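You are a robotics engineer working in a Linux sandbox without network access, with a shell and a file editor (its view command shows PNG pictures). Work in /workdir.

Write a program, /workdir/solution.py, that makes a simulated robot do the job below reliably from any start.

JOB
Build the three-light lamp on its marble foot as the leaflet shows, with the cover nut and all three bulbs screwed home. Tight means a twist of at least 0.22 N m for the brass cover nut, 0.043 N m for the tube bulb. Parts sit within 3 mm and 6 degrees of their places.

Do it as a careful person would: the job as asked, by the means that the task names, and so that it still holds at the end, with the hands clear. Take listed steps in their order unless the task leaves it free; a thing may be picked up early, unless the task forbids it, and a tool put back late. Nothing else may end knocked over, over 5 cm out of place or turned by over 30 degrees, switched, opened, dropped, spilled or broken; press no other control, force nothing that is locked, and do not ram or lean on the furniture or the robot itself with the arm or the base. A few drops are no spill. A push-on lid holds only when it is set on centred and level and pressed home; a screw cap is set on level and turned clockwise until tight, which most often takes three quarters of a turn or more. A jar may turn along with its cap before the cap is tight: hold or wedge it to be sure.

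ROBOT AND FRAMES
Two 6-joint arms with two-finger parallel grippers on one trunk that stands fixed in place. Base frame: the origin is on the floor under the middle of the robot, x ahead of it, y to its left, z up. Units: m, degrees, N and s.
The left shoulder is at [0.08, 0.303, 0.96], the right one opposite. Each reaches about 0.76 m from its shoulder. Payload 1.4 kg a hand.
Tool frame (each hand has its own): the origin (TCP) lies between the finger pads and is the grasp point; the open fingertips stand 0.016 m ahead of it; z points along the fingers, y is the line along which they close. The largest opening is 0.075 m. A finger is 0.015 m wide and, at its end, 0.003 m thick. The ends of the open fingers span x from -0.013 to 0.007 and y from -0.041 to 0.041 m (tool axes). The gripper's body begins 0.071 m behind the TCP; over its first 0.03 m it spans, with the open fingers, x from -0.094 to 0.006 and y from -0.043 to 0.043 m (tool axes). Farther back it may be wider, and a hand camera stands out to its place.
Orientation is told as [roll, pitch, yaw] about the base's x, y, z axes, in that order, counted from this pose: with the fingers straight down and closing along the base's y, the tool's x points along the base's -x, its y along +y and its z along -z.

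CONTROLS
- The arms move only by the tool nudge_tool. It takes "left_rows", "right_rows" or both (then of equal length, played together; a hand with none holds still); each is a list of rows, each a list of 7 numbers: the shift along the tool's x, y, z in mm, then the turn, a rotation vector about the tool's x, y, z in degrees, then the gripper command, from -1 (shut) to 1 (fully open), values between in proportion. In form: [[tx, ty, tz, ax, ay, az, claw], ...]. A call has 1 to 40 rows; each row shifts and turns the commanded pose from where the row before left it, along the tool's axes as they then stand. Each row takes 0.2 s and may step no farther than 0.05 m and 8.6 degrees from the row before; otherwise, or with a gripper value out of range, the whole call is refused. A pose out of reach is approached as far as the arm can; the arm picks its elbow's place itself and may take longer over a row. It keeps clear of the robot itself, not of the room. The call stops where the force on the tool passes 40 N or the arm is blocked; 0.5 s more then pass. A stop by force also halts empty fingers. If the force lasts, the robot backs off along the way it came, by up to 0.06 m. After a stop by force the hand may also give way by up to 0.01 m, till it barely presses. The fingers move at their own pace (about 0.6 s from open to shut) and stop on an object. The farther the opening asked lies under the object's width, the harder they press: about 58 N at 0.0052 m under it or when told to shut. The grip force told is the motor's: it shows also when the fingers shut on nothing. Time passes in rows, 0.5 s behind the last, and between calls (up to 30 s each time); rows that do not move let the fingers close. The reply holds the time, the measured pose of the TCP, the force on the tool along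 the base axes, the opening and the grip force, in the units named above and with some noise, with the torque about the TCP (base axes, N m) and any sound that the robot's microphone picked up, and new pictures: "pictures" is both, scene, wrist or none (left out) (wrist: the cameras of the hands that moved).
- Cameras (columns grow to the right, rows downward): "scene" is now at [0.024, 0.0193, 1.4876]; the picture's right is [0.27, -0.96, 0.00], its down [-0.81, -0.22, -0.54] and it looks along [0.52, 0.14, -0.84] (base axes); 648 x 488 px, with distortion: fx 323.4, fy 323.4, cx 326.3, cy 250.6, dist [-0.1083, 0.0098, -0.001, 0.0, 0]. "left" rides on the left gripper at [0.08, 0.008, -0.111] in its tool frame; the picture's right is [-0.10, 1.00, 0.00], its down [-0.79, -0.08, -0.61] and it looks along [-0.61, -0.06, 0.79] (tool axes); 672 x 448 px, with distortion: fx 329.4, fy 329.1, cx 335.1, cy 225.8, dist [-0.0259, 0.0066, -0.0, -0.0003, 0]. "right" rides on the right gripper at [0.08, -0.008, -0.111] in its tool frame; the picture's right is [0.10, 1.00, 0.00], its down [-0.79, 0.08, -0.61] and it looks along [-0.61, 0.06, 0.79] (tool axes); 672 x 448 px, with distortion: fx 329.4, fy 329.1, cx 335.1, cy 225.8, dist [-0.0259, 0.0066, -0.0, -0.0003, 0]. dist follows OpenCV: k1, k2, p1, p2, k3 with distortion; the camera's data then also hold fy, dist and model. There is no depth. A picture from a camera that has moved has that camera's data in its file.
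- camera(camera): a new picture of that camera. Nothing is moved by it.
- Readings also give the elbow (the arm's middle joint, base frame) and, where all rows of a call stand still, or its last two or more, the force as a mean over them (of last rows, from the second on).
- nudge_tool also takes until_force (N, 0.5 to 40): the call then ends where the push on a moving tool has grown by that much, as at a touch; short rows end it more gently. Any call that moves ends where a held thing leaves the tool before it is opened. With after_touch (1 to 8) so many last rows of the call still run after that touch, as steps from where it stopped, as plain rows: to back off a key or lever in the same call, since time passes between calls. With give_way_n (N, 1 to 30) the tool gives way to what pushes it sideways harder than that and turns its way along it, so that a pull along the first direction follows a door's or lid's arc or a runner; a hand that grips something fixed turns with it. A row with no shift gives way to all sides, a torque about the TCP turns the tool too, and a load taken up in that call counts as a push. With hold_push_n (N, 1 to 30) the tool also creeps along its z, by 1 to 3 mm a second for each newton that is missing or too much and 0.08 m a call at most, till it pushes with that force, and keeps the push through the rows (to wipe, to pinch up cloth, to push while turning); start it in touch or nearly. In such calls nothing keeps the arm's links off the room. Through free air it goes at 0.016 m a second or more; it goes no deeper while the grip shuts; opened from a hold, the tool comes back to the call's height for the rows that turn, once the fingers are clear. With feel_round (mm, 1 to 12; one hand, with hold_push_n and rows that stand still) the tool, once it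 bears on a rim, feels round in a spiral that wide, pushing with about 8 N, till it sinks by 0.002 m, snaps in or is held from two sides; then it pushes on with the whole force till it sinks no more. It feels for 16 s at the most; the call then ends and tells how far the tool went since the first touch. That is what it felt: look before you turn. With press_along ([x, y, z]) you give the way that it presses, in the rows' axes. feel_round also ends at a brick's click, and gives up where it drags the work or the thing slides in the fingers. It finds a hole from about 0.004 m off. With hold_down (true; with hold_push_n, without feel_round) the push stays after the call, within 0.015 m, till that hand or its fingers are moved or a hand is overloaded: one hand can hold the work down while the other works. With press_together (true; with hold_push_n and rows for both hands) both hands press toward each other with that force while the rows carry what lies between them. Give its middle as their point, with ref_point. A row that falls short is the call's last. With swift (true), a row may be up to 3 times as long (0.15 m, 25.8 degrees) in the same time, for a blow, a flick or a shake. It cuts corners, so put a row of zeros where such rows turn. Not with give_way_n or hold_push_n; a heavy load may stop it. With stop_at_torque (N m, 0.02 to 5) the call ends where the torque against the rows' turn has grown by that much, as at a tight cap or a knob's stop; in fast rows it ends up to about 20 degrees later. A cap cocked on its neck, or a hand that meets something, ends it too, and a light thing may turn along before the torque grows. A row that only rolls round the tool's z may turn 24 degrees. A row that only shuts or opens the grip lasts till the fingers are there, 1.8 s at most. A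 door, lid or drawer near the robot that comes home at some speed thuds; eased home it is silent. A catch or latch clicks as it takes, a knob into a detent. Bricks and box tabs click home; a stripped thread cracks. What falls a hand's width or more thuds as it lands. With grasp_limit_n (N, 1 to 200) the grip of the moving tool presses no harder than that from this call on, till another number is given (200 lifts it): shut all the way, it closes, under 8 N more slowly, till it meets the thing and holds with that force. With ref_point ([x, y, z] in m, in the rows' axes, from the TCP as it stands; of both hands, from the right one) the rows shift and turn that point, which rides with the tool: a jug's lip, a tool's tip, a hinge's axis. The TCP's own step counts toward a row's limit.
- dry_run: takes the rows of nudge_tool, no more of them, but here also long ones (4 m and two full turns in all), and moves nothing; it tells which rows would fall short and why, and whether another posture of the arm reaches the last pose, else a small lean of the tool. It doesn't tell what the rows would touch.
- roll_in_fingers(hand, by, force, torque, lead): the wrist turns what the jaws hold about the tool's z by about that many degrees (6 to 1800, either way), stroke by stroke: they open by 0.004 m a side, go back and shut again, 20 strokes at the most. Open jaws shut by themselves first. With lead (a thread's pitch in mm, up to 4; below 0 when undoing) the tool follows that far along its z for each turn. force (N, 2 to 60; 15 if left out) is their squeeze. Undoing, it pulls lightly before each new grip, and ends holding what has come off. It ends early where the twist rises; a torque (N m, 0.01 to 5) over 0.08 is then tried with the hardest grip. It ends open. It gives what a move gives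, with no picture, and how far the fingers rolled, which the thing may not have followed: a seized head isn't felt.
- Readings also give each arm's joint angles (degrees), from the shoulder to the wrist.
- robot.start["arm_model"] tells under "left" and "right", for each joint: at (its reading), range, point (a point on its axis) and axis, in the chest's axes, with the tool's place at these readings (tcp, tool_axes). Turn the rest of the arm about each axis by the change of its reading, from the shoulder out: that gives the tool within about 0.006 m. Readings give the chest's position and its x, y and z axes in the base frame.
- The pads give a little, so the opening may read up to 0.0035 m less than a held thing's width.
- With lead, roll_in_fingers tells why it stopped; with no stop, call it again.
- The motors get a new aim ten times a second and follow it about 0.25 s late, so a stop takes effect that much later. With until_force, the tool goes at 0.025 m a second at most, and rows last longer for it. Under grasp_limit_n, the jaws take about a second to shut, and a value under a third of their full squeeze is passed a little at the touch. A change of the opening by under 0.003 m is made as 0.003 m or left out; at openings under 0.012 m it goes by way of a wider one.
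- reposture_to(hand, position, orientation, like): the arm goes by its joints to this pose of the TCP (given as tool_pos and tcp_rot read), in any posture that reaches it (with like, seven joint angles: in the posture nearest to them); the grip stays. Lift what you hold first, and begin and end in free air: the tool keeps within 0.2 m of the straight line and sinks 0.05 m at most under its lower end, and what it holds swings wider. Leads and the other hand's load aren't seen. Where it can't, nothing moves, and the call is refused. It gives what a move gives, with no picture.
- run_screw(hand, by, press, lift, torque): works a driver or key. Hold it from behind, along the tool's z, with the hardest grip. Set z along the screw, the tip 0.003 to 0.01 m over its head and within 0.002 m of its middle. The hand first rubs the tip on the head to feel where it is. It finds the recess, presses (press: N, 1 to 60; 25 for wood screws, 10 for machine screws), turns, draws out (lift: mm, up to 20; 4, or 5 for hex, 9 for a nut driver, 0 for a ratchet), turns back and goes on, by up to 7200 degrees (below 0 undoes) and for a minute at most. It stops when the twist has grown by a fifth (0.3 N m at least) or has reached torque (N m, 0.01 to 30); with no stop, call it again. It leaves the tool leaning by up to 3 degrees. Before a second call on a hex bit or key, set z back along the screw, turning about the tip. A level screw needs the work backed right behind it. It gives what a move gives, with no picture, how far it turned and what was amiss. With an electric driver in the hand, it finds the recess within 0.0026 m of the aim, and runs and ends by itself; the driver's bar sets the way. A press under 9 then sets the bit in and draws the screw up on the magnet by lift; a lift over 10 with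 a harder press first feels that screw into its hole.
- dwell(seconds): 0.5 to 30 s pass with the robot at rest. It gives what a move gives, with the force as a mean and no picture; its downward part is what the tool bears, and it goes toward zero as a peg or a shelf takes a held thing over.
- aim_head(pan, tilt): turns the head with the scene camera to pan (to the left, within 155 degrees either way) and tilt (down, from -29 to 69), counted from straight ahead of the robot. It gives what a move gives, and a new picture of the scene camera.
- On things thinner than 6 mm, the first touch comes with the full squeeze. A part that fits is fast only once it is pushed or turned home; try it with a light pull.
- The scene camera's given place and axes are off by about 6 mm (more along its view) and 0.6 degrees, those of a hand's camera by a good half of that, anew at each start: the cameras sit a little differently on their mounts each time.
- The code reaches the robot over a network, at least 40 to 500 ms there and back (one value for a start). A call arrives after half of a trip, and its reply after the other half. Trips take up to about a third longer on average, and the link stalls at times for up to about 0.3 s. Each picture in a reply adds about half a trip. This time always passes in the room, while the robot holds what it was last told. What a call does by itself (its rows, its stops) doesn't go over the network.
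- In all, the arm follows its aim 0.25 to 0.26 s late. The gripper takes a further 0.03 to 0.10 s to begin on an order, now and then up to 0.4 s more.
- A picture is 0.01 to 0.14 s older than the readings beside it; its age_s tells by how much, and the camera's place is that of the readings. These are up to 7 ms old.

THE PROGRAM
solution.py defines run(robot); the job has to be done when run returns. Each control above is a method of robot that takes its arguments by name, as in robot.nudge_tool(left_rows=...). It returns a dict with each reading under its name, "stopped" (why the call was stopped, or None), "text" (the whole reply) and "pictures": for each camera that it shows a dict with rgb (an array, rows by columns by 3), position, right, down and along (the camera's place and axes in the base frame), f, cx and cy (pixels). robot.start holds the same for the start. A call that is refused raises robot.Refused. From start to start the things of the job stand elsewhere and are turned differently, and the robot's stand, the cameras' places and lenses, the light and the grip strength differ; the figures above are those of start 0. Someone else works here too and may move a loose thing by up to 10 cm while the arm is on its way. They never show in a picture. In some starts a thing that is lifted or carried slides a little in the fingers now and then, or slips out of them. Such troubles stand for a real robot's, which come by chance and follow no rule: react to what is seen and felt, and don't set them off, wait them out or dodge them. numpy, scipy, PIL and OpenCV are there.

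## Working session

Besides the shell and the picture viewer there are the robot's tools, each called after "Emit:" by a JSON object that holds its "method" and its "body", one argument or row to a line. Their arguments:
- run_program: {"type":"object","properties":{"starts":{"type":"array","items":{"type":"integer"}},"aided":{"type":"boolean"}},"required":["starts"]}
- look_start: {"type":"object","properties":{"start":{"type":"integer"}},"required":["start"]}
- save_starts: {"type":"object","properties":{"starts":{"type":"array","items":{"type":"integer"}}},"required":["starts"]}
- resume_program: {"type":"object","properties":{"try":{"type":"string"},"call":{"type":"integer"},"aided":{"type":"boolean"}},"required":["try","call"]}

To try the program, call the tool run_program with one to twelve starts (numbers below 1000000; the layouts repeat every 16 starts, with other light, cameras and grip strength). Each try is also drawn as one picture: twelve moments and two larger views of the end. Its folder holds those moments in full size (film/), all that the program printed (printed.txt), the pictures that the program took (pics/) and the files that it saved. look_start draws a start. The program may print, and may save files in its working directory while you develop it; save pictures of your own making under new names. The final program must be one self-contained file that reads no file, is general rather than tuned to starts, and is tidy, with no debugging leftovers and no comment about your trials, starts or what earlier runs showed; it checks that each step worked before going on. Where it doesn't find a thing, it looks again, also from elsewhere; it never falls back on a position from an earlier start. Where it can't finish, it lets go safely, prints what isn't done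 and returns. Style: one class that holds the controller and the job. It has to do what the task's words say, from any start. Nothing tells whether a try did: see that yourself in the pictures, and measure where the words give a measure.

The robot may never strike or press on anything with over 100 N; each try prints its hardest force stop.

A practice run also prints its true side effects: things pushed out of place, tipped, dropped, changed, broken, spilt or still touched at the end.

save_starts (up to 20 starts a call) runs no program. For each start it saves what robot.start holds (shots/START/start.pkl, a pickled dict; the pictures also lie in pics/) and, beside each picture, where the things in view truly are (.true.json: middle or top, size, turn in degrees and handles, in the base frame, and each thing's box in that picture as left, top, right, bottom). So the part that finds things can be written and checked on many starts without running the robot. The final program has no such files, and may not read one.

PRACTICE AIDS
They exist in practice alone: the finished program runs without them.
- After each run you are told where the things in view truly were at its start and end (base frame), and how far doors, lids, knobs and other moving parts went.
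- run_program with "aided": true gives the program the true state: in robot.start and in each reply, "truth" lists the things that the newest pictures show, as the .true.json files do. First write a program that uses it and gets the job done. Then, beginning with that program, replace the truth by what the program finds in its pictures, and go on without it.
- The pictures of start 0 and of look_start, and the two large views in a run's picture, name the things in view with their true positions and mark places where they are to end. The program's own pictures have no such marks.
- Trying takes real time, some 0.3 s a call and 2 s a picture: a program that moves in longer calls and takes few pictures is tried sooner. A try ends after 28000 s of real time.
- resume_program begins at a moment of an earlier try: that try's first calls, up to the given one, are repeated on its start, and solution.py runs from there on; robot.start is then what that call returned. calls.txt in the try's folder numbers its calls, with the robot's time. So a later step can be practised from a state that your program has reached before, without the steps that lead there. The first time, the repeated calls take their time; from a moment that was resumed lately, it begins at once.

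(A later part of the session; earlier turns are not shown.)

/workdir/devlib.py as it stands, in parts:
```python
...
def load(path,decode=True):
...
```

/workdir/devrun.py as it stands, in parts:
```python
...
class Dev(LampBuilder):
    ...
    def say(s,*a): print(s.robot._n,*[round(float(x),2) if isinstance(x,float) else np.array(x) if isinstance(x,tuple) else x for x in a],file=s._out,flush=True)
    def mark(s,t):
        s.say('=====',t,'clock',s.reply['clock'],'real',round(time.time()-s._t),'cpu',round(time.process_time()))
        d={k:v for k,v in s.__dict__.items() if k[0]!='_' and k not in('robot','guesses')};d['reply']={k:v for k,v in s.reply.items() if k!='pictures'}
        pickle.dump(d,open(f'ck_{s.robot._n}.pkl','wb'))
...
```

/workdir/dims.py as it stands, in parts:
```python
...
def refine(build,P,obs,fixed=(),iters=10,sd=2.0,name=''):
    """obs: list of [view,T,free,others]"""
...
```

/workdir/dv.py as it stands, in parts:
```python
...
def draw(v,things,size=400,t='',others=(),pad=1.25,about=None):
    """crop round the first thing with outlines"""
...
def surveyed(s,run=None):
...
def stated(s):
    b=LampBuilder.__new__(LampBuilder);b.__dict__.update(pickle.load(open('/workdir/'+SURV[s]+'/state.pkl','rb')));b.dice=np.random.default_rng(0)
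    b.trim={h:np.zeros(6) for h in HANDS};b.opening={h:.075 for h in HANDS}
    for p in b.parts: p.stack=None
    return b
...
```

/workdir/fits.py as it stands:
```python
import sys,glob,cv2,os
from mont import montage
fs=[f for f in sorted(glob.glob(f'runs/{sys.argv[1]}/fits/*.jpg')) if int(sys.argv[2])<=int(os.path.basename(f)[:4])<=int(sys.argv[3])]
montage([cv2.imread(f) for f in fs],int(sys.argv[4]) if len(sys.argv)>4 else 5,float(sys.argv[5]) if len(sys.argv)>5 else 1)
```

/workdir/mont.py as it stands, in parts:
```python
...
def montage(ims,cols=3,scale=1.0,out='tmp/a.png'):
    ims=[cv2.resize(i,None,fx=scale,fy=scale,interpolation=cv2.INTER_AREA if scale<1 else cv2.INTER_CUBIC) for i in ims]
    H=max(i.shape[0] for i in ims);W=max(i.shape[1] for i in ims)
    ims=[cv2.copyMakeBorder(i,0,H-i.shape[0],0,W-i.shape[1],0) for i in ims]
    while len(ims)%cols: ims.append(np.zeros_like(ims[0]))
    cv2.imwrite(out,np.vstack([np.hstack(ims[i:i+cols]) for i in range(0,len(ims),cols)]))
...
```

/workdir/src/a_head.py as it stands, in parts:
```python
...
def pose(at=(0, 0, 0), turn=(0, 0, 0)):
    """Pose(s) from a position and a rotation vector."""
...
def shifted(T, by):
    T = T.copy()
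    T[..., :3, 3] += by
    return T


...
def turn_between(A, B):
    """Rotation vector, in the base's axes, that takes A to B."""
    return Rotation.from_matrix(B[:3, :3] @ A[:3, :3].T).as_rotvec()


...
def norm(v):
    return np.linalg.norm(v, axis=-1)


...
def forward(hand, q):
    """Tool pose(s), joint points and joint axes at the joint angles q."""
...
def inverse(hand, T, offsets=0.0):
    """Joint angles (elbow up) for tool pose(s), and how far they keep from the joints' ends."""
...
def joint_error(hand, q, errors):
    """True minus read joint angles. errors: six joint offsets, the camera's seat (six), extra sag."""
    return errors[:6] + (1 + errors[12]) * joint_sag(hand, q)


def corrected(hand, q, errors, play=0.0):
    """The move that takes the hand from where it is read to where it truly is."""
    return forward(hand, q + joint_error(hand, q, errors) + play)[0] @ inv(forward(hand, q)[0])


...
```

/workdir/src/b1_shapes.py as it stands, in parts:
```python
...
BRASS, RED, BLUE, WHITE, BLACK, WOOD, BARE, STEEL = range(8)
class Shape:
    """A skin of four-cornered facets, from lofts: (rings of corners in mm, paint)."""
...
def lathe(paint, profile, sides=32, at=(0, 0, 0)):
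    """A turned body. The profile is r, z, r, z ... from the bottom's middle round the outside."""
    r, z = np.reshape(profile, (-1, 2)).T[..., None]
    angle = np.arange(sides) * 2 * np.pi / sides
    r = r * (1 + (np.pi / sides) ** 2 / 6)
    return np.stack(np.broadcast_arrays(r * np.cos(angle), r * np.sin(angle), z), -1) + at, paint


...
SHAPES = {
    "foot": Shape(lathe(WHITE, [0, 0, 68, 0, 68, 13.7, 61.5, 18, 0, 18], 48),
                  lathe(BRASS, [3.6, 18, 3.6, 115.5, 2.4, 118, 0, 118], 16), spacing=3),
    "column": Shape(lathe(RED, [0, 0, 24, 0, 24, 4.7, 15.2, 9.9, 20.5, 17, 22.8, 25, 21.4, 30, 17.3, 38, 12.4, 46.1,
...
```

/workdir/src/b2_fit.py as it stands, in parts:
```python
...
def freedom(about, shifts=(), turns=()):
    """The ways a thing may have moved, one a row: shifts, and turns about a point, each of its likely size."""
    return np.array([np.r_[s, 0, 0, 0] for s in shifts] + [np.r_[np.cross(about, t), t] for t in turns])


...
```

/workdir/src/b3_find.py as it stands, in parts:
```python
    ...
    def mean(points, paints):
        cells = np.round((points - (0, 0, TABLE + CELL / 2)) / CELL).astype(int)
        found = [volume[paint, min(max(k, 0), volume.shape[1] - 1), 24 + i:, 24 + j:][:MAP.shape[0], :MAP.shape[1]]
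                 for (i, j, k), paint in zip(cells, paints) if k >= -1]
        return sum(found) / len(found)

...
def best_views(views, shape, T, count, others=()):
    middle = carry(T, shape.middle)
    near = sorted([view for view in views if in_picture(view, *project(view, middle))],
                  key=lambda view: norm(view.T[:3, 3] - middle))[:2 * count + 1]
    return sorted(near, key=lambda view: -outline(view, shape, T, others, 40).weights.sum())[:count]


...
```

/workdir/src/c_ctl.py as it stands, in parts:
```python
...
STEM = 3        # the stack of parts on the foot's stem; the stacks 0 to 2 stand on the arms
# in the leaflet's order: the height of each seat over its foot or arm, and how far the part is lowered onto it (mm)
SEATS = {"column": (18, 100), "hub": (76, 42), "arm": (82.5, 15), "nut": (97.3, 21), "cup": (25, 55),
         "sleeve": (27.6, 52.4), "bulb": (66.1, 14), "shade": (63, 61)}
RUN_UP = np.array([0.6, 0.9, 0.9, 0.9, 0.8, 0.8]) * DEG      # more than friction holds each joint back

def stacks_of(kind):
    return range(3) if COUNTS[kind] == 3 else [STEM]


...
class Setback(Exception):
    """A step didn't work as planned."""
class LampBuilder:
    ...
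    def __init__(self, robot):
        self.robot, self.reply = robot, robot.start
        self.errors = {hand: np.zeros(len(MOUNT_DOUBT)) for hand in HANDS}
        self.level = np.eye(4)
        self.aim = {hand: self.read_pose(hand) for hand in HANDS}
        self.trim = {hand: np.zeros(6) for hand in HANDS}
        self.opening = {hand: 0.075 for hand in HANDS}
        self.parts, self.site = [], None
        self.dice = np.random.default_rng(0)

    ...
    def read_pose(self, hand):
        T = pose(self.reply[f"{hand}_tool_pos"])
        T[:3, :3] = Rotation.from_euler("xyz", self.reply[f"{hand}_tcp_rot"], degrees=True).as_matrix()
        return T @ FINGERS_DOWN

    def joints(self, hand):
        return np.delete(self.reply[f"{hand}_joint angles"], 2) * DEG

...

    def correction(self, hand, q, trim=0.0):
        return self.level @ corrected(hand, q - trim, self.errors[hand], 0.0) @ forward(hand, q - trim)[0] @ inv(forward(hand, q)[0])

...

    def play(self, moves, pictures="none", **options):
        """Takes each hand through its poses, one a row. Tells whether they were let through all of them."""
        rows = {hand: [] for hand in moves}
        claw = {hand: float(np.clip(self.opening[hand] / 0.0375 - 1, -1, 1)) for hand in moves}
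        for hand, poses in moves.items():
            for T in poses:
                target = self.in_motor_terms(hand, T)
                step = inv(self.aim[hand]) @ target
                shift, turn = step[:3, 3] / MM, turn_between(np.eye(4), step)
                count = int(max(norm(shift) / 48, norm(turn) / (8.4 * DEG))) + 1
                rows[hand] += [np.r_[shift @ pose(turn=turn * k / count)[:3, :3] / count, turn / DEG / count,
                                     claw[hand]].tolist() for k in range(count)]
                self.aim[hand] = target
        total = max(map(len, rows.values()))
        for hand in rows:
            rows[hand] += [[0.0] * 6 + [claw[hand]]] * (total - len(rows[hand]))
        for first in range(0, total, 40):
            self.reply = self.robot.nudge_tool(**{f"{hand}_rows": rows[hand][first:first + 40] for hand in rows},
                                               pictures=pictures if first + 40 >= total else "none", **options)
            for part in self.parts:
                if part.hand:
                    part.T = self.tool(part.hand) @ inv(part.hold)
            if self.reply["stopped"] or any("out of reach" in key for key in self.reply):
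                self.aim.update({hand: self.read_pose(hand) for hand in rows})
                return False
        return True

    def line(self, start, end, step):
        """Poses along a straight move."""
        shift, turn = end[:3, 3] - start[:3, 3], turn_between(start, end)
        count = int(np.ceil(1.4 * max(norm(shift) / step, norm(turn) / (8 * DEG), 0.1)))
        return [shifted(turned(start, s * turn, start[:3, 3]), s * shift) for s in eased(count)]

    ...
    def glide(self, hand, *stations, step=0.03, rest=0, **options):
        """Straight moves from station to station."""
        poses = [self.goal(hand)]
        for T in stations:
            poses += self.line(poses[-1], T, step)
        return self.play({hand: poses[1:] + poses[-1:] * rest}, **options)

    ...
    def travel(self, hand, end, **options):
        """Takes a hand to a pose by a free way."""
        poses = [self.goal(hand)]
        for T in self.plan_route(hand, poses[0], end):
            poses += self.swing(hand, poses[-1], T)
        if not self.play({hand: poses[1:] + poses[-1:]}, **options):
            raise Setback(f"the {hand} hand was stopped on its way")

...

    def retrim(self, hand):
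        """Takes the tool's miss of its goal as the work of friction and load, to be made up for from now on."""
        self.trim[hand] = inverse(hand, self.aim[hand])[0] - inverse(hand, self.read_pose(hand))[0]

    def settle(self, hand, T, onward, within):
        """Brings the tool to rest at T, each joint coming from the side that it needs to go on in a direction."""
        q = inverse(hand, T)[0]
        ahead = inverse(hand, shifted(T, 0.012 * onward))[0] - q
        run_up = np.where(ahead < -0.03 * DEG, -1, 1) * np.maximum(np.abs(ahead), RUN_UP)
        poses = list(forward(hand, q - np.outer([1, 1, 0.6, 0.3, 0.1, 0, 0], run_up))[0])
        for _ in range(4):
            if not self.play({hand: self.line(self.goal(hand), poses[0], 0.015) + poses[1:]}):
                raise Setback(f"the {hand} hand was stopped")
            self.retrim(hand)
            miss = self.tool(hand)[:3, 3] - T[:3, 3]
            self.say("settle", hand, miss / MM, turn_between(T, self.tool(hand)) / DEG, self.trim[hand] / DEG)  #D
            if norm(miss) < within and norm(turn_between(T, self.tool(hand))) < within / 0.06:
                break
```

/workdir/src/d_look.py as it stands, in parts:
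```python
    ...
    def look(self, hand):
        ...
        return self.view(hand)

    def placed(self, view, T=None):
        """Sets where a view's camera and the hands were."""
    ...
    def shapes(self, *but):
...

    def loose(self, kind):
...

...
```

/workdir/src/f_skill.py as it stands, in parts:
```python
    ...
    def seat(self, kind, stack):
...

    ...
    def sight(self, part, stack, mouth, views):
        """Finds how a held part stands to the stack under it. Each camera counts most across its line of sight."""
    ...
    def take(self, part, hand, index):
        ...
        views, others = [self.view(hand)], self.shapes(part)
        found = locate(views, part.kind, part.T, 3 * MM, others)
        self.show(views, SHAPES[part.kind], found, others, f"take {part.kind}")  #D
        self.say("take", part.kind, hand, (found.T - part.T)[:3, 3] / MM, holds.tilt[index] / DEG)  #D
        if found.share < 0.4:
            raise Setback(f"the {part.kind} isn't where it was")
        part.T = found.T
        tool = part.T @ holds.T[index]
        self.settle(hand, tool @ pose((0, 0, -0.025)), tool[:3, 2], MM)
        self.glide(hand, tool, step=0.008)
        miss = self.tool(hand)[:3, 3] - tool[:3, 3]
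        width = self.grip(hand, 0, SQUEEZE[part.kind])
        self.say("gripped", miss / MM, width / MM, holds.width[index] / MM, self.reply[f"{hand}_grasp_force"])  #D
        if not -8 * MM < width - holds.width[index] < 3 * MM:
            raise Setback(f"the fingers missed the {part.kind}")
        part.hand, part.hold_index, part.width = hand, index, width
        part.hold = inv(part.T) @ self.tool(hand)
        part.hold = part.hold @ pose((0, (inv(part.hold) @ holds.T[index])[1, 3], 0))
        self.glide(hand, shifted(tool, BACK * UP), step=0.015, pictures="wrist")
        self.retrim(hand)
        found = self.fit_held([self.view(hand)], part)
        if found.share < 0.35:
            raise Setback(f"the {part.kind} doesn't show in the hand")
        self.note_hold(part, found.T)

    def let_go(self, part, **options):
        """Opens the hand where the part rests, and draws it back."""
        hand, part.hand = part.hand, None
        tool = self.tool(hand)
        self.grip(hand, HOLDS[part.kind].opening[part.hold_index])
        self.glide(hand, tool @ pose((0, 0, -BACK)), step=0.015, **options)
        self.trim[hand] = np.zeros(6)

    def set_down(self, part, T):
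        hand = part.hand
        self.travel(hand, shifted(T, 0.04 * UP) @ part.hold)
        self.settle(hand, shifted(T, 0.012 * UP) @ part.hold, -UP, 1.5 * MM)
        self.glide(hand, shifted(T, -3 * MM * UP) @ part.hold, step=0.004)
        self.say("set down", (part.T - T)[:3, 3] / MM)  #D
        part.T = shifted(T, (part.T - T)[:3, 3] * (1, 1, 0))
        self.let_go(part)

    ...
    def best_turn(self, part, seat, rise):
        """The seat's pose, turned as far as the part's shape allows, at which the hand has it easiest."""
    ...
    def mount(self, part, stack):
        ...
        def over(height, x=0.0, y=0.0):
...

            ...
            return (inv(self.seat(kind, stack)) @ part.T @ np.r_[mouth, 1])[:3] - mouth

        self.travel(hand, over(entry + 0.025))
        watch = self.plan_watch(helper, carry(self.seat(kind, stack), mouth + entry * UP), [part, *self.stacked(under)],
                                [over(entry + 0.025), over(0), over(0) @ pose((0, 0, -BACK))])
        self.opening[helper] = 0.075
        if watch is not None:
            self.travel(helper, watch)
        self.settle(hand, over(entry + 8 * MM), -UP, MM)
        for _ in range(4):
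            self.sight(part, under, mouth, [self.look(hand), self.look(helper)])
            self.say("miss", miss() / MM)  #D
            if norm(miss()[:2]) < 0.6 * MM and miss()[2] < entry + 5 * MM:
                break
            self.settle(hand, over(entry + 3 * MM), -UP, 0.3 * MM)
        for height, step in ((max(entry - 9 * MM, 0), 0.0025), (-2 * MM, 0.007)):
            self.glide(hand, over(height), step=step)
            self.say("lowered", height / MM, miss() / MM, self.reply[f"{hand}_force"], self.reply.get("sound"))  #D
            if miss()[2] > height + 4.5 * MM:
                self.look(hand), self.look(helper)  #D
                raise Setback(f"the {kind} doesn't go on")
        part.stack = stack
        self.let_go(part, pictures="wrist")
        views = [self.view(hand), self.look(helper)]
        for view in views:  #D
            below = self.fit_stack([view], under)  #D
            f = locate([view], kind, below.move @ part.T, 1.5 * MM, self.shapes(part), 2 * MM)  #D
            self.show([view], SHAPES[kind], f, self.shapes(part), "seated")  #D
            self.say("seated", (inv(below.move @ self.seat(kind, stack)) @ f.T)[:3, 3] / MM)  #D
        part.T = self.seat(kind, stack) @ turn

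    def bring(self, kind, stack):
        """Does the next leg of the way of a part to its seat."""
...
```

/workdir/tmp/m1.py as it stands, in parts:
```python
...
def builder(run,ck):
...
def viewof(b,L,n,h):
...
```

View /workdir/tmp/a.png

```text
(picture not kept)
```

```bash
cd /workdir
cat dims.py | head -40
```

```text
from dv import *
def refine(build,P,obs,fixed=(),iters=10,sd=2.0,name=''):
    """obs: list of [view,T,free,others]"""
    P=dict(P);P0=dict(P);keys=[k for k in P if k not in fixed]
    for it in range(iters):
        S=build(**P);D=[(build(**{**P,k:P[k]+.02}).corners-S.corners)/.02 for k in keys]
        e=S.edges;dS=np.array([d[e[:,0]]*(1-S.share[:,None])+d[e[:,1]]*S.share[:,None] for d in D])
        H=np.eye(len(keys))/sd**2;g=-np.array([P[k]-P0[k] for k in keys])/sd**2;fs=[]
        reach=max(1.0,3*.8**it)
        for o in obs:
            v,T,free,oth=o[:4]
            f=search([v],S,T,free,oth) if it in(0,3) else fit([v],S,T,free,oth,o[4].amounts,reach=max(reach,1.5))
            o[4:]=[f];fs.append(f)
            if f.share<.3: continue
            l=outline(v,S,f.T,oth,600);pts=carry(f.T,l.points);r=(l.normals[:,None]@pixel_rates(v.T,v.K[0,0],pts))[:,0]
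            Jn=np.c_[r,np.cross(pts,r)]@free.T;Jp=np.einsum('kni,ni->nk',dS[:,l.spots]@f.T[:3,:3].T,r)
            m,c=edge_misses(v,l,f.T,reach);w=.5*l.weights*c/(1+(1.6*m/reach)**2)**2
            A=np.linalg.inv(np.eye(len(free))+Jn.T@(w[:,None]*Jn));B=Jp.T@(w[:,None]*Jn)
            H+=Jp.T@(w[:,None]*Jp)-B@A@B.T;g+=Jp.T@(w*m)-B@A@(Jn.T@(w*m)-f.amounts)
        d=np.linalg.solve(H,g)
        for k,x in zip(keys,np.clip(d*1.3,-1,1)): P[k]+=x
    s=np.sqrt(np.linalg.inv(H).diagonal())
    print(name,len(obs),'share',np.round(np.percentile([f.share for f in fs],[10,50,90]),2),' '.join(f'{k}={P[k]:.2f}'+('?' if s[i]>.25 else '') for i,k in enumerate(keys)))
    return P,build(**P)
def hub(rim,floor,top,slot,flare,boss,pin,pin_top,boss_top,bore,pr,ch):
    def sector(half):
        angle = np.linspace(np.arcsin(half / rim), 120 * DEG - np.arcsin(half / rim), 9)
        return np.vstack([(half / np.sqrt(3), half), rim * np.c_[np.cos(angle), np.sin(angle)]])
    third = [stack(BRASS, [sector(slot), sector(slot), sector(flare)], [floor, top - ch, top]),
             lathe(STEEL, [pr, floor, pr, pin_top - 2.5, 1.3, pin_top, 0, pin_top], 12, (pin, 0, 0))]
    third[0] = third[0][0][1:], BRASS
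    plate = lathe(BRASS, [0, 0, rim, 0, rim, floor + 0.01, boss, floor, boss, boss_top, bore, boss_top, bore, 0], 36)
    return Shape(plate, *[spun(loft, k * 120 * DEG) for loft in third for k in range(3)])
def arm(base,seat,tube,inner,outer,half,high,eye,neck,rise,low,bore,hole,top):
    x = np.linspace(outer, 1 - base, 11)
    z = low + rise * np.sin(np.linspace(0, np.pi, 11)) ** 1.5
    slope = np.arctan(np.gradient(z, x))[:, None]
    c, s = neck * np.cos(np.arange(12) * 30 * DEG), neck * np.sin(np.arange(12) * 30 * DEG)
    bow = np.stack(np.broadcast_arrays(x[:, None] - s * np.sin(slope), c, z[:, None] + s * np.cos(slope)), -1)
    return Shape(lathe(BLACK, [0, 0, base, 0, base, seat, tube, seat]),
```

```bash
cd /workdir && cat > tmp/m2.py <<'EOF'
import sys;sys.path.insert(0,'/workdir')
from dims import refine
from dv import *
def foot(R,wall,r1,z1,r2,z2,rod,tip):
    return Shape(lathe(WHITE,[0,0,R,0,R,wall,r1,z1,r2,z2,rod,z2+.01,rod,115.5,tip,118,0,118],48),spacing=2)
obs=[]
for s in (1,4,13):
    b,V,X=surveyed(s);st=stated(s)
    b.level=st.level;F=st.loose('foot')[0]
    for v in V: b.placed(v,st.level@v.T)
    oth=st.shapes(F)
    for v in best_views(V,SHAPES['foot'],F.T,7,oth): obs.append([v,F.T,freedom(F.T[:3,3],np.diag([1.5,1.5,.7])*MM),oth])
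P,S=refine(foot,dict(R=68,wall=13.7,r1=61.5,z1=18,r2=30,z2=23,rod=3.6,tip=2.6),obs,name='foot',fixed=('r2',))
print(np.array([o[4].amounts for o in obs]).mean(0))
montage([draw(o[0],[(S,o[4].T)],480,'',o[3],1.05) for o in obs[:4]+obs[7:9]],3)
EOF
OMP_NUM_THREADS=1 python tmp/m2.py
```

```text
foot 21 share [0.85 0.88 0.92] R=67.69 wall=14.11 r1=62.07? z1=18.23? z2=22.43 rod=3.65 tip=1.67
[-0.08 -0.07 -0.1 ]
```

View /workdir/tmp/a.png

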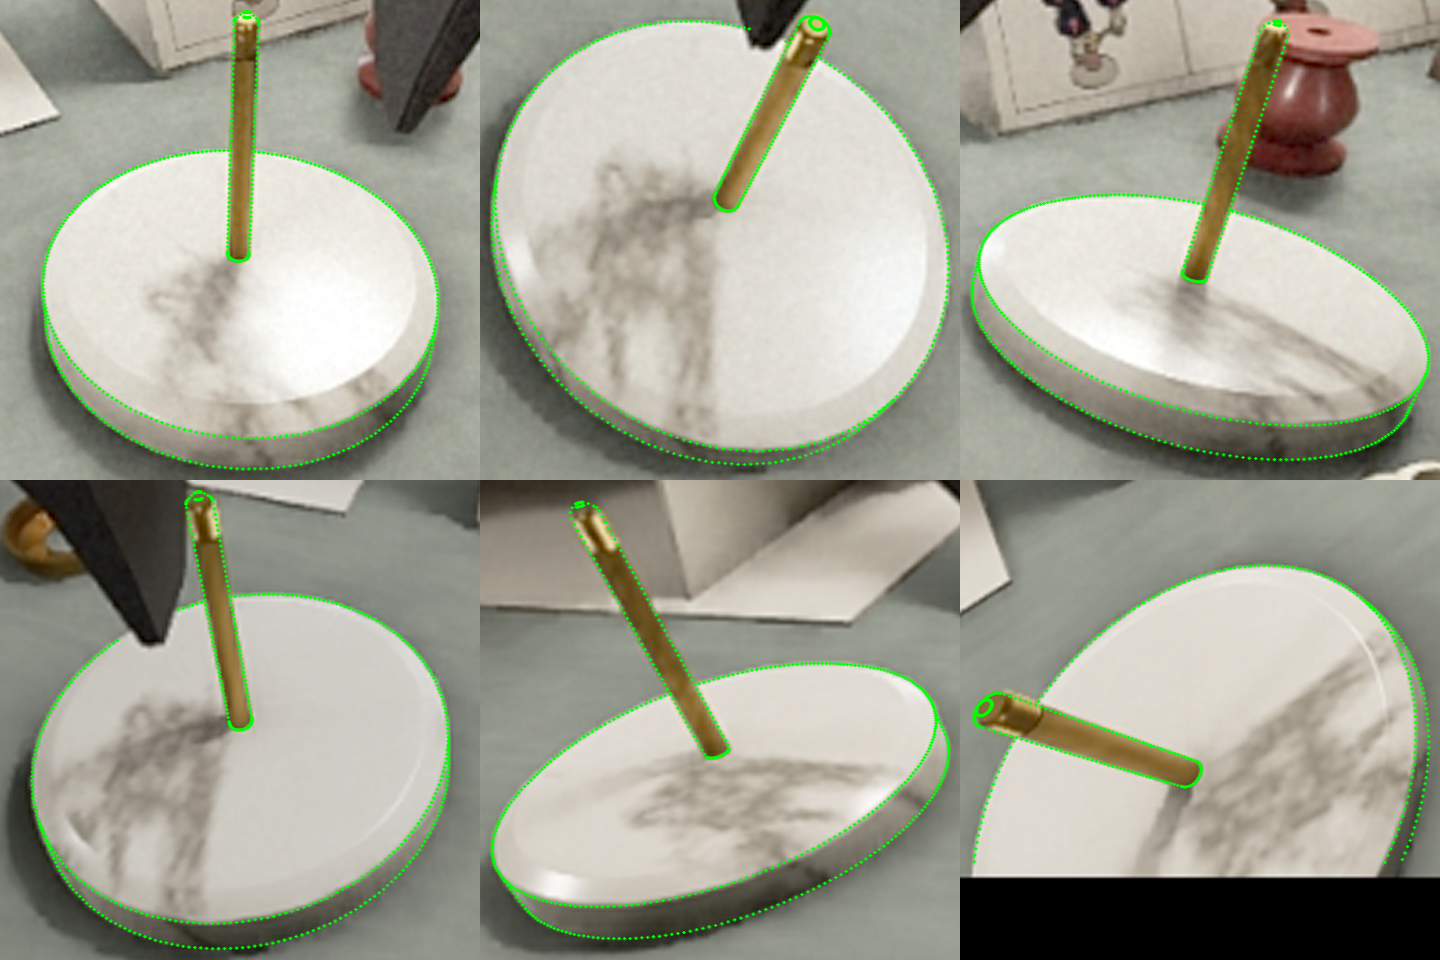

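```bash
cd /workdir && python - <<'EOF'
p='src/b1_shapes.py';s=open(p).read()
s=s.replace('''lathe(WHITE, [0, 0, 68, 0, 68, 13.7, 61.5, 18, 0, 18], 48),
                  lathe(BRASS, [3.6, 18, 3.6, 115.5, 2.4, 118, 0, 118], 16)''','''lathe(WHITE, [0, 0, 67.8, 0, 67.8, 14.1, 61.5, 18.3, 3.65, 22.6], 48),
                  lathe(BRASS, [3.65, 22.6, 3.65, 115, 2.5, 118, 0, 118], 16)''')
open(p,'w').write(s)
p='src/c_ctl.py';s=open(p).read()
s=s.replace('''{"column": (18, 100), "hub": (76, 42), "arm": (82.5, 15), "nut": (97.3, 21),''','''{"column": (23.3, 94.7), "hub": (81.3, 36.7), "arm": (87.8, 15), "nut": (102.6, 15.4),''')
s=s.replace('''        self.trim = {hand: np.zeros(6) for hand in HANDS}
''','')
a=s.index('    def correction(');b=s.index('    def play(')
s=s[:a]+'''    def correction(self, hand, q):
        return self.level @ corrected(hand, q, self.errors[hand])

    def tool(self, hand):
        """Where the tool truly is."""
        return self.correction(hand, self.joints(hand)) @ self.read_pose(hand)

    def goal(self, hand):
        """Where the tool truly comes to rest if nothing is in its way."""
        return self.correction(hand, inverse(hand, self.aim[hand])[0]) @ self.aim[hand]

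    def in_motor_terms(self, hand, T):
        q = inverse(hand, inv(self.level) @ T)[0]
        return inv(self.correction(hand, q - joint_error(hand, q - self.errors[hand][:6], self.errors[hand]))) @ T

    def rebase(self, hand):
        """Counts further moves from where the tool rests, which makes up for friction and load."""
        self.aim[hand] = self.read_pose(hand)

'''+s[b:]
a=s.index('    def retrim(');b=s.index('    def settle(')
s=s[:a]+s[b:]
s=s.replace('self.retrim(hand)','self.rebase(hand)').replace(', self.trim[hand] / DEG','')
open(p,'w').write(s)
p='src/f_skill.py';s=open(p).read()
s=s.replace('self.retrim(hand)','self.rebase(hand)').replace('''        self.glide(hand, tool @ pose((0, 0, -BACK)), step=0.015, **options)
        self.trim[hand] = np.zeros(6)
''','''        self.rebase(hand)
        self.glide(hand, tool @ pose((0, 0, -BACK)), step=0.015, **options)
''')
open(p,'w').write(s)
EOF
cat > solution.py <<'EOF'
import sys
sys.path.insert(0,'/workdir')
from devrun import *
def run(robot):
    b=Dev(robot,('013_start1',18));h='right';part=[p for p in b.parts if p.hand][0]
    try:
        b.rebase(h)
        P=shifted(b.seat('column',STEM),.13*UP);P=b.best_turn(part,P,.03)@part.hold
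        b.travel(h,shifted(P,.02*UP));b.rebase(h)
        W=np.array([.6,.5,.5,1,1.2,1.2])*DEG;seq=np.array([1,1,-.8,-.8,.6,.6,-.45,-.45,.3,.3,-.15,-.15,0])
        def dith(T,seq=seq,W=W): return list(forward(h,inverse(h,T)[0]+np.outer(seq,W))[0])
        def err(T): return (b.tool(h)@inv(part.hold)-T@inv(part.hold))[:3,3]/MM
        rng=np.random.default_rng(0);R={k:[] for k in ('A0','A','B','C','E0','E','F')}
        for i in range(7):
            T=shifted(P,rng.normal(0,1,3)*MM);U=shifted(T,4*MM*UP)
            b.play({h:[shifted(U,.01*UP)]+dith(U)});R['A0'].append(err(U))
            b.play({h:[shifted(T,2*MM*UP),T]});R['A'].append(err(T))
            b.play({h:[shifted(T,z*MM*UP) for z in (8,16,16,10.7,5.3,0)]});R['B'].append(err(T))
            b.play({h:[shifted(T,z*MM*UP) for z in (10,20,20,10,0)]});R['F'].append(err(T))
            b.play({h:[shifted(U,.01*UP)]+dith(U,np.array([1,-.85,.7,-.55,.4,-.25,.1,0]),1.3*W)});R['E0'].append(err(U))
            q=inverse(h,U)[0];Q=forward(h,q+[0,.8*DEG,0,0,0,0])[0]
            b.play({h:[Q]});R['C'].append(err(Q))
        for k,v in R.items():
            if v: v=np.array(v);b.say(k,v.mean(0),np.round(v.std(0)*10))
    except Exception:
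        b.say(traceback.format_exc())
EOF
```

```text
(no output)
```

Emit:
{"method": "resume_program", "body": {
  "try": "013_start1",
  "call": 18
}}

```text
start 1: the program ran to its end; ended at 170 s after 43 calls; force stops 0; side effects: cl column is still touched; picture: runs/015_start1/film.png
truly, at the start (base frame, m): marble lamp foot middle [0.383, 0.036, 0.799], turned -89.0 degrees; turned red column middle [0.468, -0.108, 0.769], turned -114.0 degrees; brass arm hub middle [0.38, -0.143, 0.751], turned 23.0 degrees; black lamp arm middle [0.27, -0.296, 0.78], turned -90.0 degrees; brass drip cup middle [0.281, 0.19, 0.745], turned -69.0 degrees; cream candle sleeve middle [0.262, 0.09, 0.765], turned -103.0 degrees; indigo candle shade middle [0.25, 0.501, 0.775], turned 17.0 degrees; black lamp arm middle [0.269, -0.203, 0.78], turned 179.0 degrees; brass drip cup middle [0.367, 0.188, 0.745], turned 44.0 degrees; cream candle sleeve middle [0.236, 0.276, 0.765], turned -125.0 degrees; indigo candle shade middle [0.392, 0.45, 0.775], turned -98.0 degrees; black lamp arm middle [0.396, -0.342, 0.78], turned -84.0 degrees; brass drip cup middle [0.47, 0.154, 0.745], turned -84.0 degrees; cream candle sleeve middle [0.315, 0.292, 0.765], turned -63.0 degrees; indigo candle shade middle [0.422, 0.303, 0.775], turned -86.0 degrees; brass cover nut middle [0.249, -0.001, 0.761], turned -11.0 degrees
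truly, at the end (base frame, m): marble lamp foot middle [0.383, 0.036, 0.799], turned -89.0 degrees; turned red column middle [0.382, 0.039, 0.924], turned -62.0 degrees; brass arm hub middle [0.38, -0.143, 0.751], turned 23.0 degrees; black lamp arm middle [0.27, -0.296, 0.78], turned -90.0 degrees; brass drip cup middle [0.281, 0.19, 0.745], turned -69.0 degrees; cream candle sleeve middle [0.262, 0.09, 0.765], turned -103.0 degrees; indigo candle shade middle [0.25, 0.501, 0.775], turned 17.0 degrees; black lamp arm middle [0.269, -0.203, 0.78], turned 179.0 degrees; brass drip cup middle [0.367, 0.188, 0.745], turned 44.0 degrees; cream candle sleeve middle [0.236, 0.276, 0.765], turned -125.0 degrees; indigo candle shade middle [0.392, 0.45, 0.775], turned -98.0 degrees; black lamp arm middle [0.396, -0.342, 0.78], turned -84.0 degrees; brass drip cup middle [0.47, 0.154, 0.745], turned -84.0 degrees; cream candle sleeve middle [0.315, 0.292, 0.765], turned -63.0 degrees; indigo candle shade middle [0.422, 0.303, 0.775], turned -86.0 degrees; brass cover nut middle [0.249, -0.001, 0.761], turned -11.0 degrees
```

```bash
cd /workdir && cat runs/015_start1/dev.txt
```

```text
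61 A0 [0.2 1.6 1.4] [ 3.  5. 13.]
61 A [-0.5  1.1  0.7] [ 3.  3. 11.]
61 B [-0.6  1.1  0.7] [ 6.  5. 11.]
61 C [-0.4  1.9  3.8] [8. 5. 6.]
61 E0 [-0.6  1.   1.3] [ 2.  4. 11.]
61 F [-0.6  1.2  1.5] [10.  2. 11.]
```

```bash
cd /workdir && python - <<'EOF'
p='src/c_ctl.py';s=open(p).read()
a=s.index('    def settle(')
s=s[:a]+'''    def shake(self, hand, T):
        """Poses of a dying shake of all joints about T, which leaves none held back by friction but hardly moves the tool."""
        q = inverse(hand, T)[0]
        ways = SHAKE * (2 * np.indices([2] * 6).reshape(6, -1).T - 1)
        way = ways[norm((forward(hand, q + ways)[0] - T)[:, :3, 3] * (1, 1, 2)).argmin()]
        return list(forward(hand, q + np.outer([1, -0.85, 0.7, -0.55, 0.4, -0.25, 0.1, 0], way))[0])

    def settle(self, hand, T, within):
        """Brings the tool to rest at T."""
        for _ in range(3):
            if not self.play({hand: self.line(self.goal(hand), T, 0.01) + self.shake(hand, T)}):
                raise Setback(f"the {hand} hand was stopped")
            miss = self.tool(hand)[:3, 3] - T[:3, 3]
            self.say("settle", hand, miss / MM, turn_between(T, self.tool(hand)) / DEG)  #D
            if norm(miss * (1, 1, 0.4)) < within and norm(turn_between(T, self.tool(hand))) < within / 0.05:
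                break
            self.rebase(hand)
'''
s=s.replace('''RUN_UP = np.array([0.6, 0.9, 0.9, 0.9, 0.8, 0.8]) * DEG      # more than friction holds each joint back''','''SHAKE = np.array([0.8, 0.7, 0.8, 1.3, 1.5, 1.5]) * DEG      # more than friction holds each joint back''')
open(p,'w').write(s)
p='src/f_skill.py';s=open(p).read()
s=s.replace("tool[:3, 2], MM)","1.2 * MM)").replace("part.hold, -UP, 1.5 * MM)","part.hold, 1.5 * MM)")
a=s.index("        self.settle(hand, over(entry + 8 * MM), -UP, MM)");b=s.index("        part.stack = stack\n")
s=s[:a]+'''        self.settle(hand, over(entry + 9 * MM), 1.5 * MM)
        depth = entry - 9 * MM
        for attempt in range(4):
            for _ in range(3):
                self.sight(part, under, mouth, [self.look(hand), self.look(helper)])
                before = miss()
                self.say("miss", miss() / MM)  #D
                self.settle(hand, over(entry + 4 * MM, *self.dice.normal(0, 0.4 * MM * attempt, 2)), 0.6 * MM)
                if norm(before[:2]) < 3 * MM:
                    break
            self.glide(hand, shifted(self.goal(hand), -13 * MM * self.seat(kind, stack)[:3, 2]), step=0.003)
            self.say("entered", (miss() - depth * UP) / MM, self.reply[f"{hand}_force"])  #D
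            if miss()[2] < depth + 4 * MM:
                break
            self.look(hand), self.look(helper)  #D
            self.settle(hand, over(entry + 6 * MM), 1.5 * MM)
        else:
            raise Setback(f"the {kind} doesn't go on")
        self.glide(hand, over(-3 * MM), step=0.007)
        self.say("lowered", miss() / MM, self.reply[f"{hand}_force"], self.reply.get("sound"))  #D
'''+s[b:]
open(p,'w').write(s)
EOF
cat > solution.py <<'EOF'
import sys
sys.path.insert(0,'/workdir')
from devrun import *
def run(robot):
    b=Dev(robot,('013_start1',11))
    try:
        foot=b.loose('foot')[0];foot.T=shifted(b.site,foot.T[:3,3]-b.site[:3,3]);foot.stack=STEM
        for kind in ('column','hub','arm'):
            for stack in stacks_of(kind):
                while not any(p.kind==kind and p.stack==stack for p in b.parts):
                    b.bring(kind,stack);b.mark('done')
    except Exception:
        b.say(traceback.format_exc())
EOF
```

```text
(no output)
```

Emit:
{"method": "resume_program", "body": {
  "try": "013_start1",
  "call": 11
}}

```text
start 1: the program ran to its end; ended at 333 s after 127 calls; force stops 0; side effects: none; picture: runs/016_start1/film.png
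truly, at the start (base frame, m): marble lamp foot middle [0.383, 0.036, 0.799], turned -89.0 degrees; turned red column middle [0.468, -0.108, 0.769], turned -114.0 degrees; brass arm hub middle [0.38, -0.143, 0.751], turned 23.0 degrees; black lamp arm middle [0.27, -0.296, 0.78], turned -90.0 degrees; brass drip cup middle [0.281, 0.19, 0.745], turned -69.0 degrees; cream candle sleeve middle [0.262, 0.09, 0.765], turned -103.0 degrees; indigo candle shade middle [0.25, 0.501, 0.775], turned 17.0 degrees; black lamp arm middle [0.269, -0.203, 0.78], turned 179.0 degrees; brass drip cup middle [0.367, 0.188, 0.745], turned 44.0 degrees; cream candle sleeve middle [0.236, 0.276, 0.765], turned -125.0 degrees; indigo candle shade middle [0.392, 0.45, 0.775], turned -98.0 degrees; black lamp arm middle [0.396, -0.342, 0.78], turned -84.0 degrees; brass drip cup middle [0.47, 0.154, 0.745], turned -84.0 degrees; cream candle sleeve middle [0.315, 0.292, 0.765], turned -63.0 degrees; indigo candle shade middle [0.422, 0.303, 0.775], turned -86.0 degrees; brass cover nut middle [0.249, -0.001, 0.761], turned -11.0 degrees
truly, at the end (base frame, m): marble lamp foot middle [0.383, 0.036, 0.799], turned -89.0 degrees; turned red column middle [0.382, 0.036, 0.793], turned -113.0 degrees; brass arm hub middle [0.383, 0.036, 0.833], turned -29.0 degrees; black lamp arm middle [0.352, -0.017, 0.868], turned -120.0 degrees; brass drip cup middle [0.281, 0.19, 0.745], turned -69.0 degrees; cream candle sleeve middle [0.262, 0.09, 0.765], turned -103.0 degrees; indigo candle shade middle [0.25, 0.501, 0.775], turned 17.0 degrees; black lamp arm middle [0.351, 0.089, 0.868], turned 121.0 degrees; brass drip cup middle [0.367, 0.188, 0.745], turned 44.0 degrees; cream candle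 sleeve middle [0.236, 0.276, 0.765], turned -125.0 degrees; indigo candle shade middle [0.392, 0.45, 0.775], turned -98.0 degrees; black lamp arm middle [0.445, 0.037, 0.868], turned 0.0 degrees; brass drip cup middle [0.47, 0.154, 0.745], turned -84.0 degrees; cream candle sleeve middle [0.315, 0.292, 0.765], turned -63.0 degrees; indigo candle shade middle [0.422, 0.303, 0.775], turned -86.0 degrees; brass cover nut middle [0.249, -0.001, 0.761], turned -11.0 degrees
```

```bash
cd /workdir && grep -v "  fit\|settle\|hold moved" runs/016_start1/dev.txt
```

```text
11 leg column 3 direct right 0.01
13 take column right [-0.6  0.2  0.4] 22.0
16 gripped [-0.7 -1.1  0.9] 40.0 41.2 28.7
17 ===== mount column 3 clock 66.8 real 13 cpu 2
18 watch 1.62 [-87.2  21.    0.3]
23 sight right [-0.3  0.1  0.1] [-0.   0.1 -0.2] [1.7 0.3 1.1]
23 sight left [-1.5 -0.4 -0.4] [-0.4 -0.1  0.1] [0.3 1.4 0.6]
23 miss [ -0.2   0.1 103.4]
27 entered [0.  0.1 2.7] [0.2, 0.0, 0.4]
28 lowered [-0.7 -0.4  1.1] [-0.1, 0.0, -0.2] None
31 seated [-0.2 -0.3  0.4]
31 seated [-0.6 -1.1  0.4]
31 ===== done clock 98.8 real 46 cpu 3
31 leg hub 3 direct left 0.01
33 take hub left [-1.1 -0.4 -0.5] 22.0
36 gripped [-1.8  0.   0.5] 57.5 58.0 35.3
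37 ===== mount hub 3 clock 117.3 real 58 cpu 3
38 watch 1.76 [10.4 22.5  0.3]
42 sight left [-0.3  0.4 -0.1] [ 0.2 -0.1 -0.1] [0.2 1.  0.8]
42 sight right [ 2.   2.  -0.1] [-1.   0.8 -0.4] [1.4 0.4 0.6]
42 miss [-0.3  0.8 48.2]
46 entered [0.3 0.5 2.4] [1.4, -1.3, -2.4]
47 lowered [1.1 0.4 1.1] [-0.1, 0.1, -0.4] None
50 seated [ 1.  -0.8 -0.2]
50 seated [ 2.9  0.7 -0. ]
50 ===== done clock 145.1 real 88 cpu 4
50 leg arm 0 direct right 0.31
52 take arm right [-1.1 -0.1 -0.3] 30.0
55 gripped [-0.8  0.8 -1.9] 18.6 19.3 41.5
56 ===== mount arm 0 clock 164.6 real 102 cpu 5
57 watch 0.28 [ 1.9 23.   0.2]
62 sight right [ 1.1  1.  -2. ] [ 1.1 -0.3  0.2] [0.3 1.2 1.2]
62 sight left [-1.2  1.4 -0.9] [ 0.7 -1.1 -0.3] [1.5 0.2 0.6]
62 miss [ 0.1  0.8 20.3]
66 entered [0.4 0.2 3.6] [1.1, 0.5, -1.0]
67 lowered [0.3 0.5 0.8] [1.4, 0.1, -0.7] None
70 seated [ 0.3 -1.6  0.3]
70 seated [ 1.1 -0.3 -1.4]
70 ===== done clock 195.0 real 140 cpu 6
70 leg arm 1 direct right 0.01
72 take arm right [-1.  -0.3  0.5] 22.0
76 gripped [0.9 0.2 2.7] 18.5 19.3 40.1
77 ===== mount arm 1 clock 216.6 real 157 cpu 8
78 watch inf None
82 sight right [ 1.1  0.4 -0.2] [-0.4 -0.4 -0.2] [0.8 0.3 1. ]
82 sight left [ 2.4  1.1 -0.4] [-0.7  0.9  1.5] [1.  1.3 1.1]
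82 miss [ 0.1 -1.  22.1]
84 entered [ 0.  -0.5  2.9] [0.0, 0.6, 1.1]
85 lowered [-0.3 -0.5  2.2] [-0.5, 0.5, -0.6] None
88 seated [0.6 3.  2.2]
88 seated [ 1.   0.9 -2.6]
88 ===== done clock 237.2 real 186 cpu 9
88 leg arm 2 direct right 0.01
89 take arm right [-0.2  0.7 -0.5] 22.0
94 gripped [0.7 0.4 1.5] 18.5 19.3 40.6
95 ===== mount arm 2 clock 258.3 real 200 cpu 10
96 watch 0.57 [-56.5  15.3   0.2]
101 sight right [ 0.6 -0.1  0.1] [-0.2 -0.3  0. ] [0.8 0.7 0.8]
101 sight left [-1.8  1.5  0.9] [0.  0.6 2.1] [0.9 1.5 0.5]
101 miss [ 0.1 -0.2 25.2]
105 entered [-5.3  2.6  8.5] [-0.9, 0.5, 1.2]
110 sight right [-2.6  3.2  0.3] [ 0.7 -0.4  2.2] [0.8 0.7 0.8]
110 sight left [-0.8  1.   0.8] [ 0.1  0.1 -0.3] [1.  1.5 0.5]
110 miss [-1.3 -2.6 21.1]
114 entered [-4.7  1.4  8.9] [0.4, 0.3, 1.1]
119 sight right [ 3.  -1.5  0.9] [ 0.4 -1.1 -1.8] [0.8 0.7 0.8]
119 sight left [0.2 1.3 0.4] [ 0.1  0.5 -0.5] [1.  1.5 0.5]
119 miss [ 0.9  3.5 21.5]
123 sight right [ 0.3 -0.  -0.6] [ 0.1  0.3 -0.4] [0.8 0.7 0.8]
123 sight left [-1.4  1.4  0. ] [-0.3  0.8 -0.6] [1.  1.5 0.5]
123 miss [-0.2 -0.3 19.2]
125 entered [-6.4  1.6  9.1] [-0.3, -0.2, 2.4]
130 sight right [ 1.3 -0.1 -0.2] [ 0.1 -0.8  0.1] [0.8 0.7 0.8]
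130 sight left [-1.3  3.2  1. ] [0.1 0.2 0.4] [1.  1.5 0.5]
130 miss [-0.5  1.7 21.4]
134 entered [0.1 0.8 3.2] [-0.2, 0.2, -0.2]
135 lowered [-0.2  0.4  0.8] [0.4, -0.4, 3.6] None
138 seated [ 1.5 -1.3 -2.8]
138 seated [ 2.1 -0.1 -2.9]
138 ===== done clock 332.4 real 299 cpu 12
```

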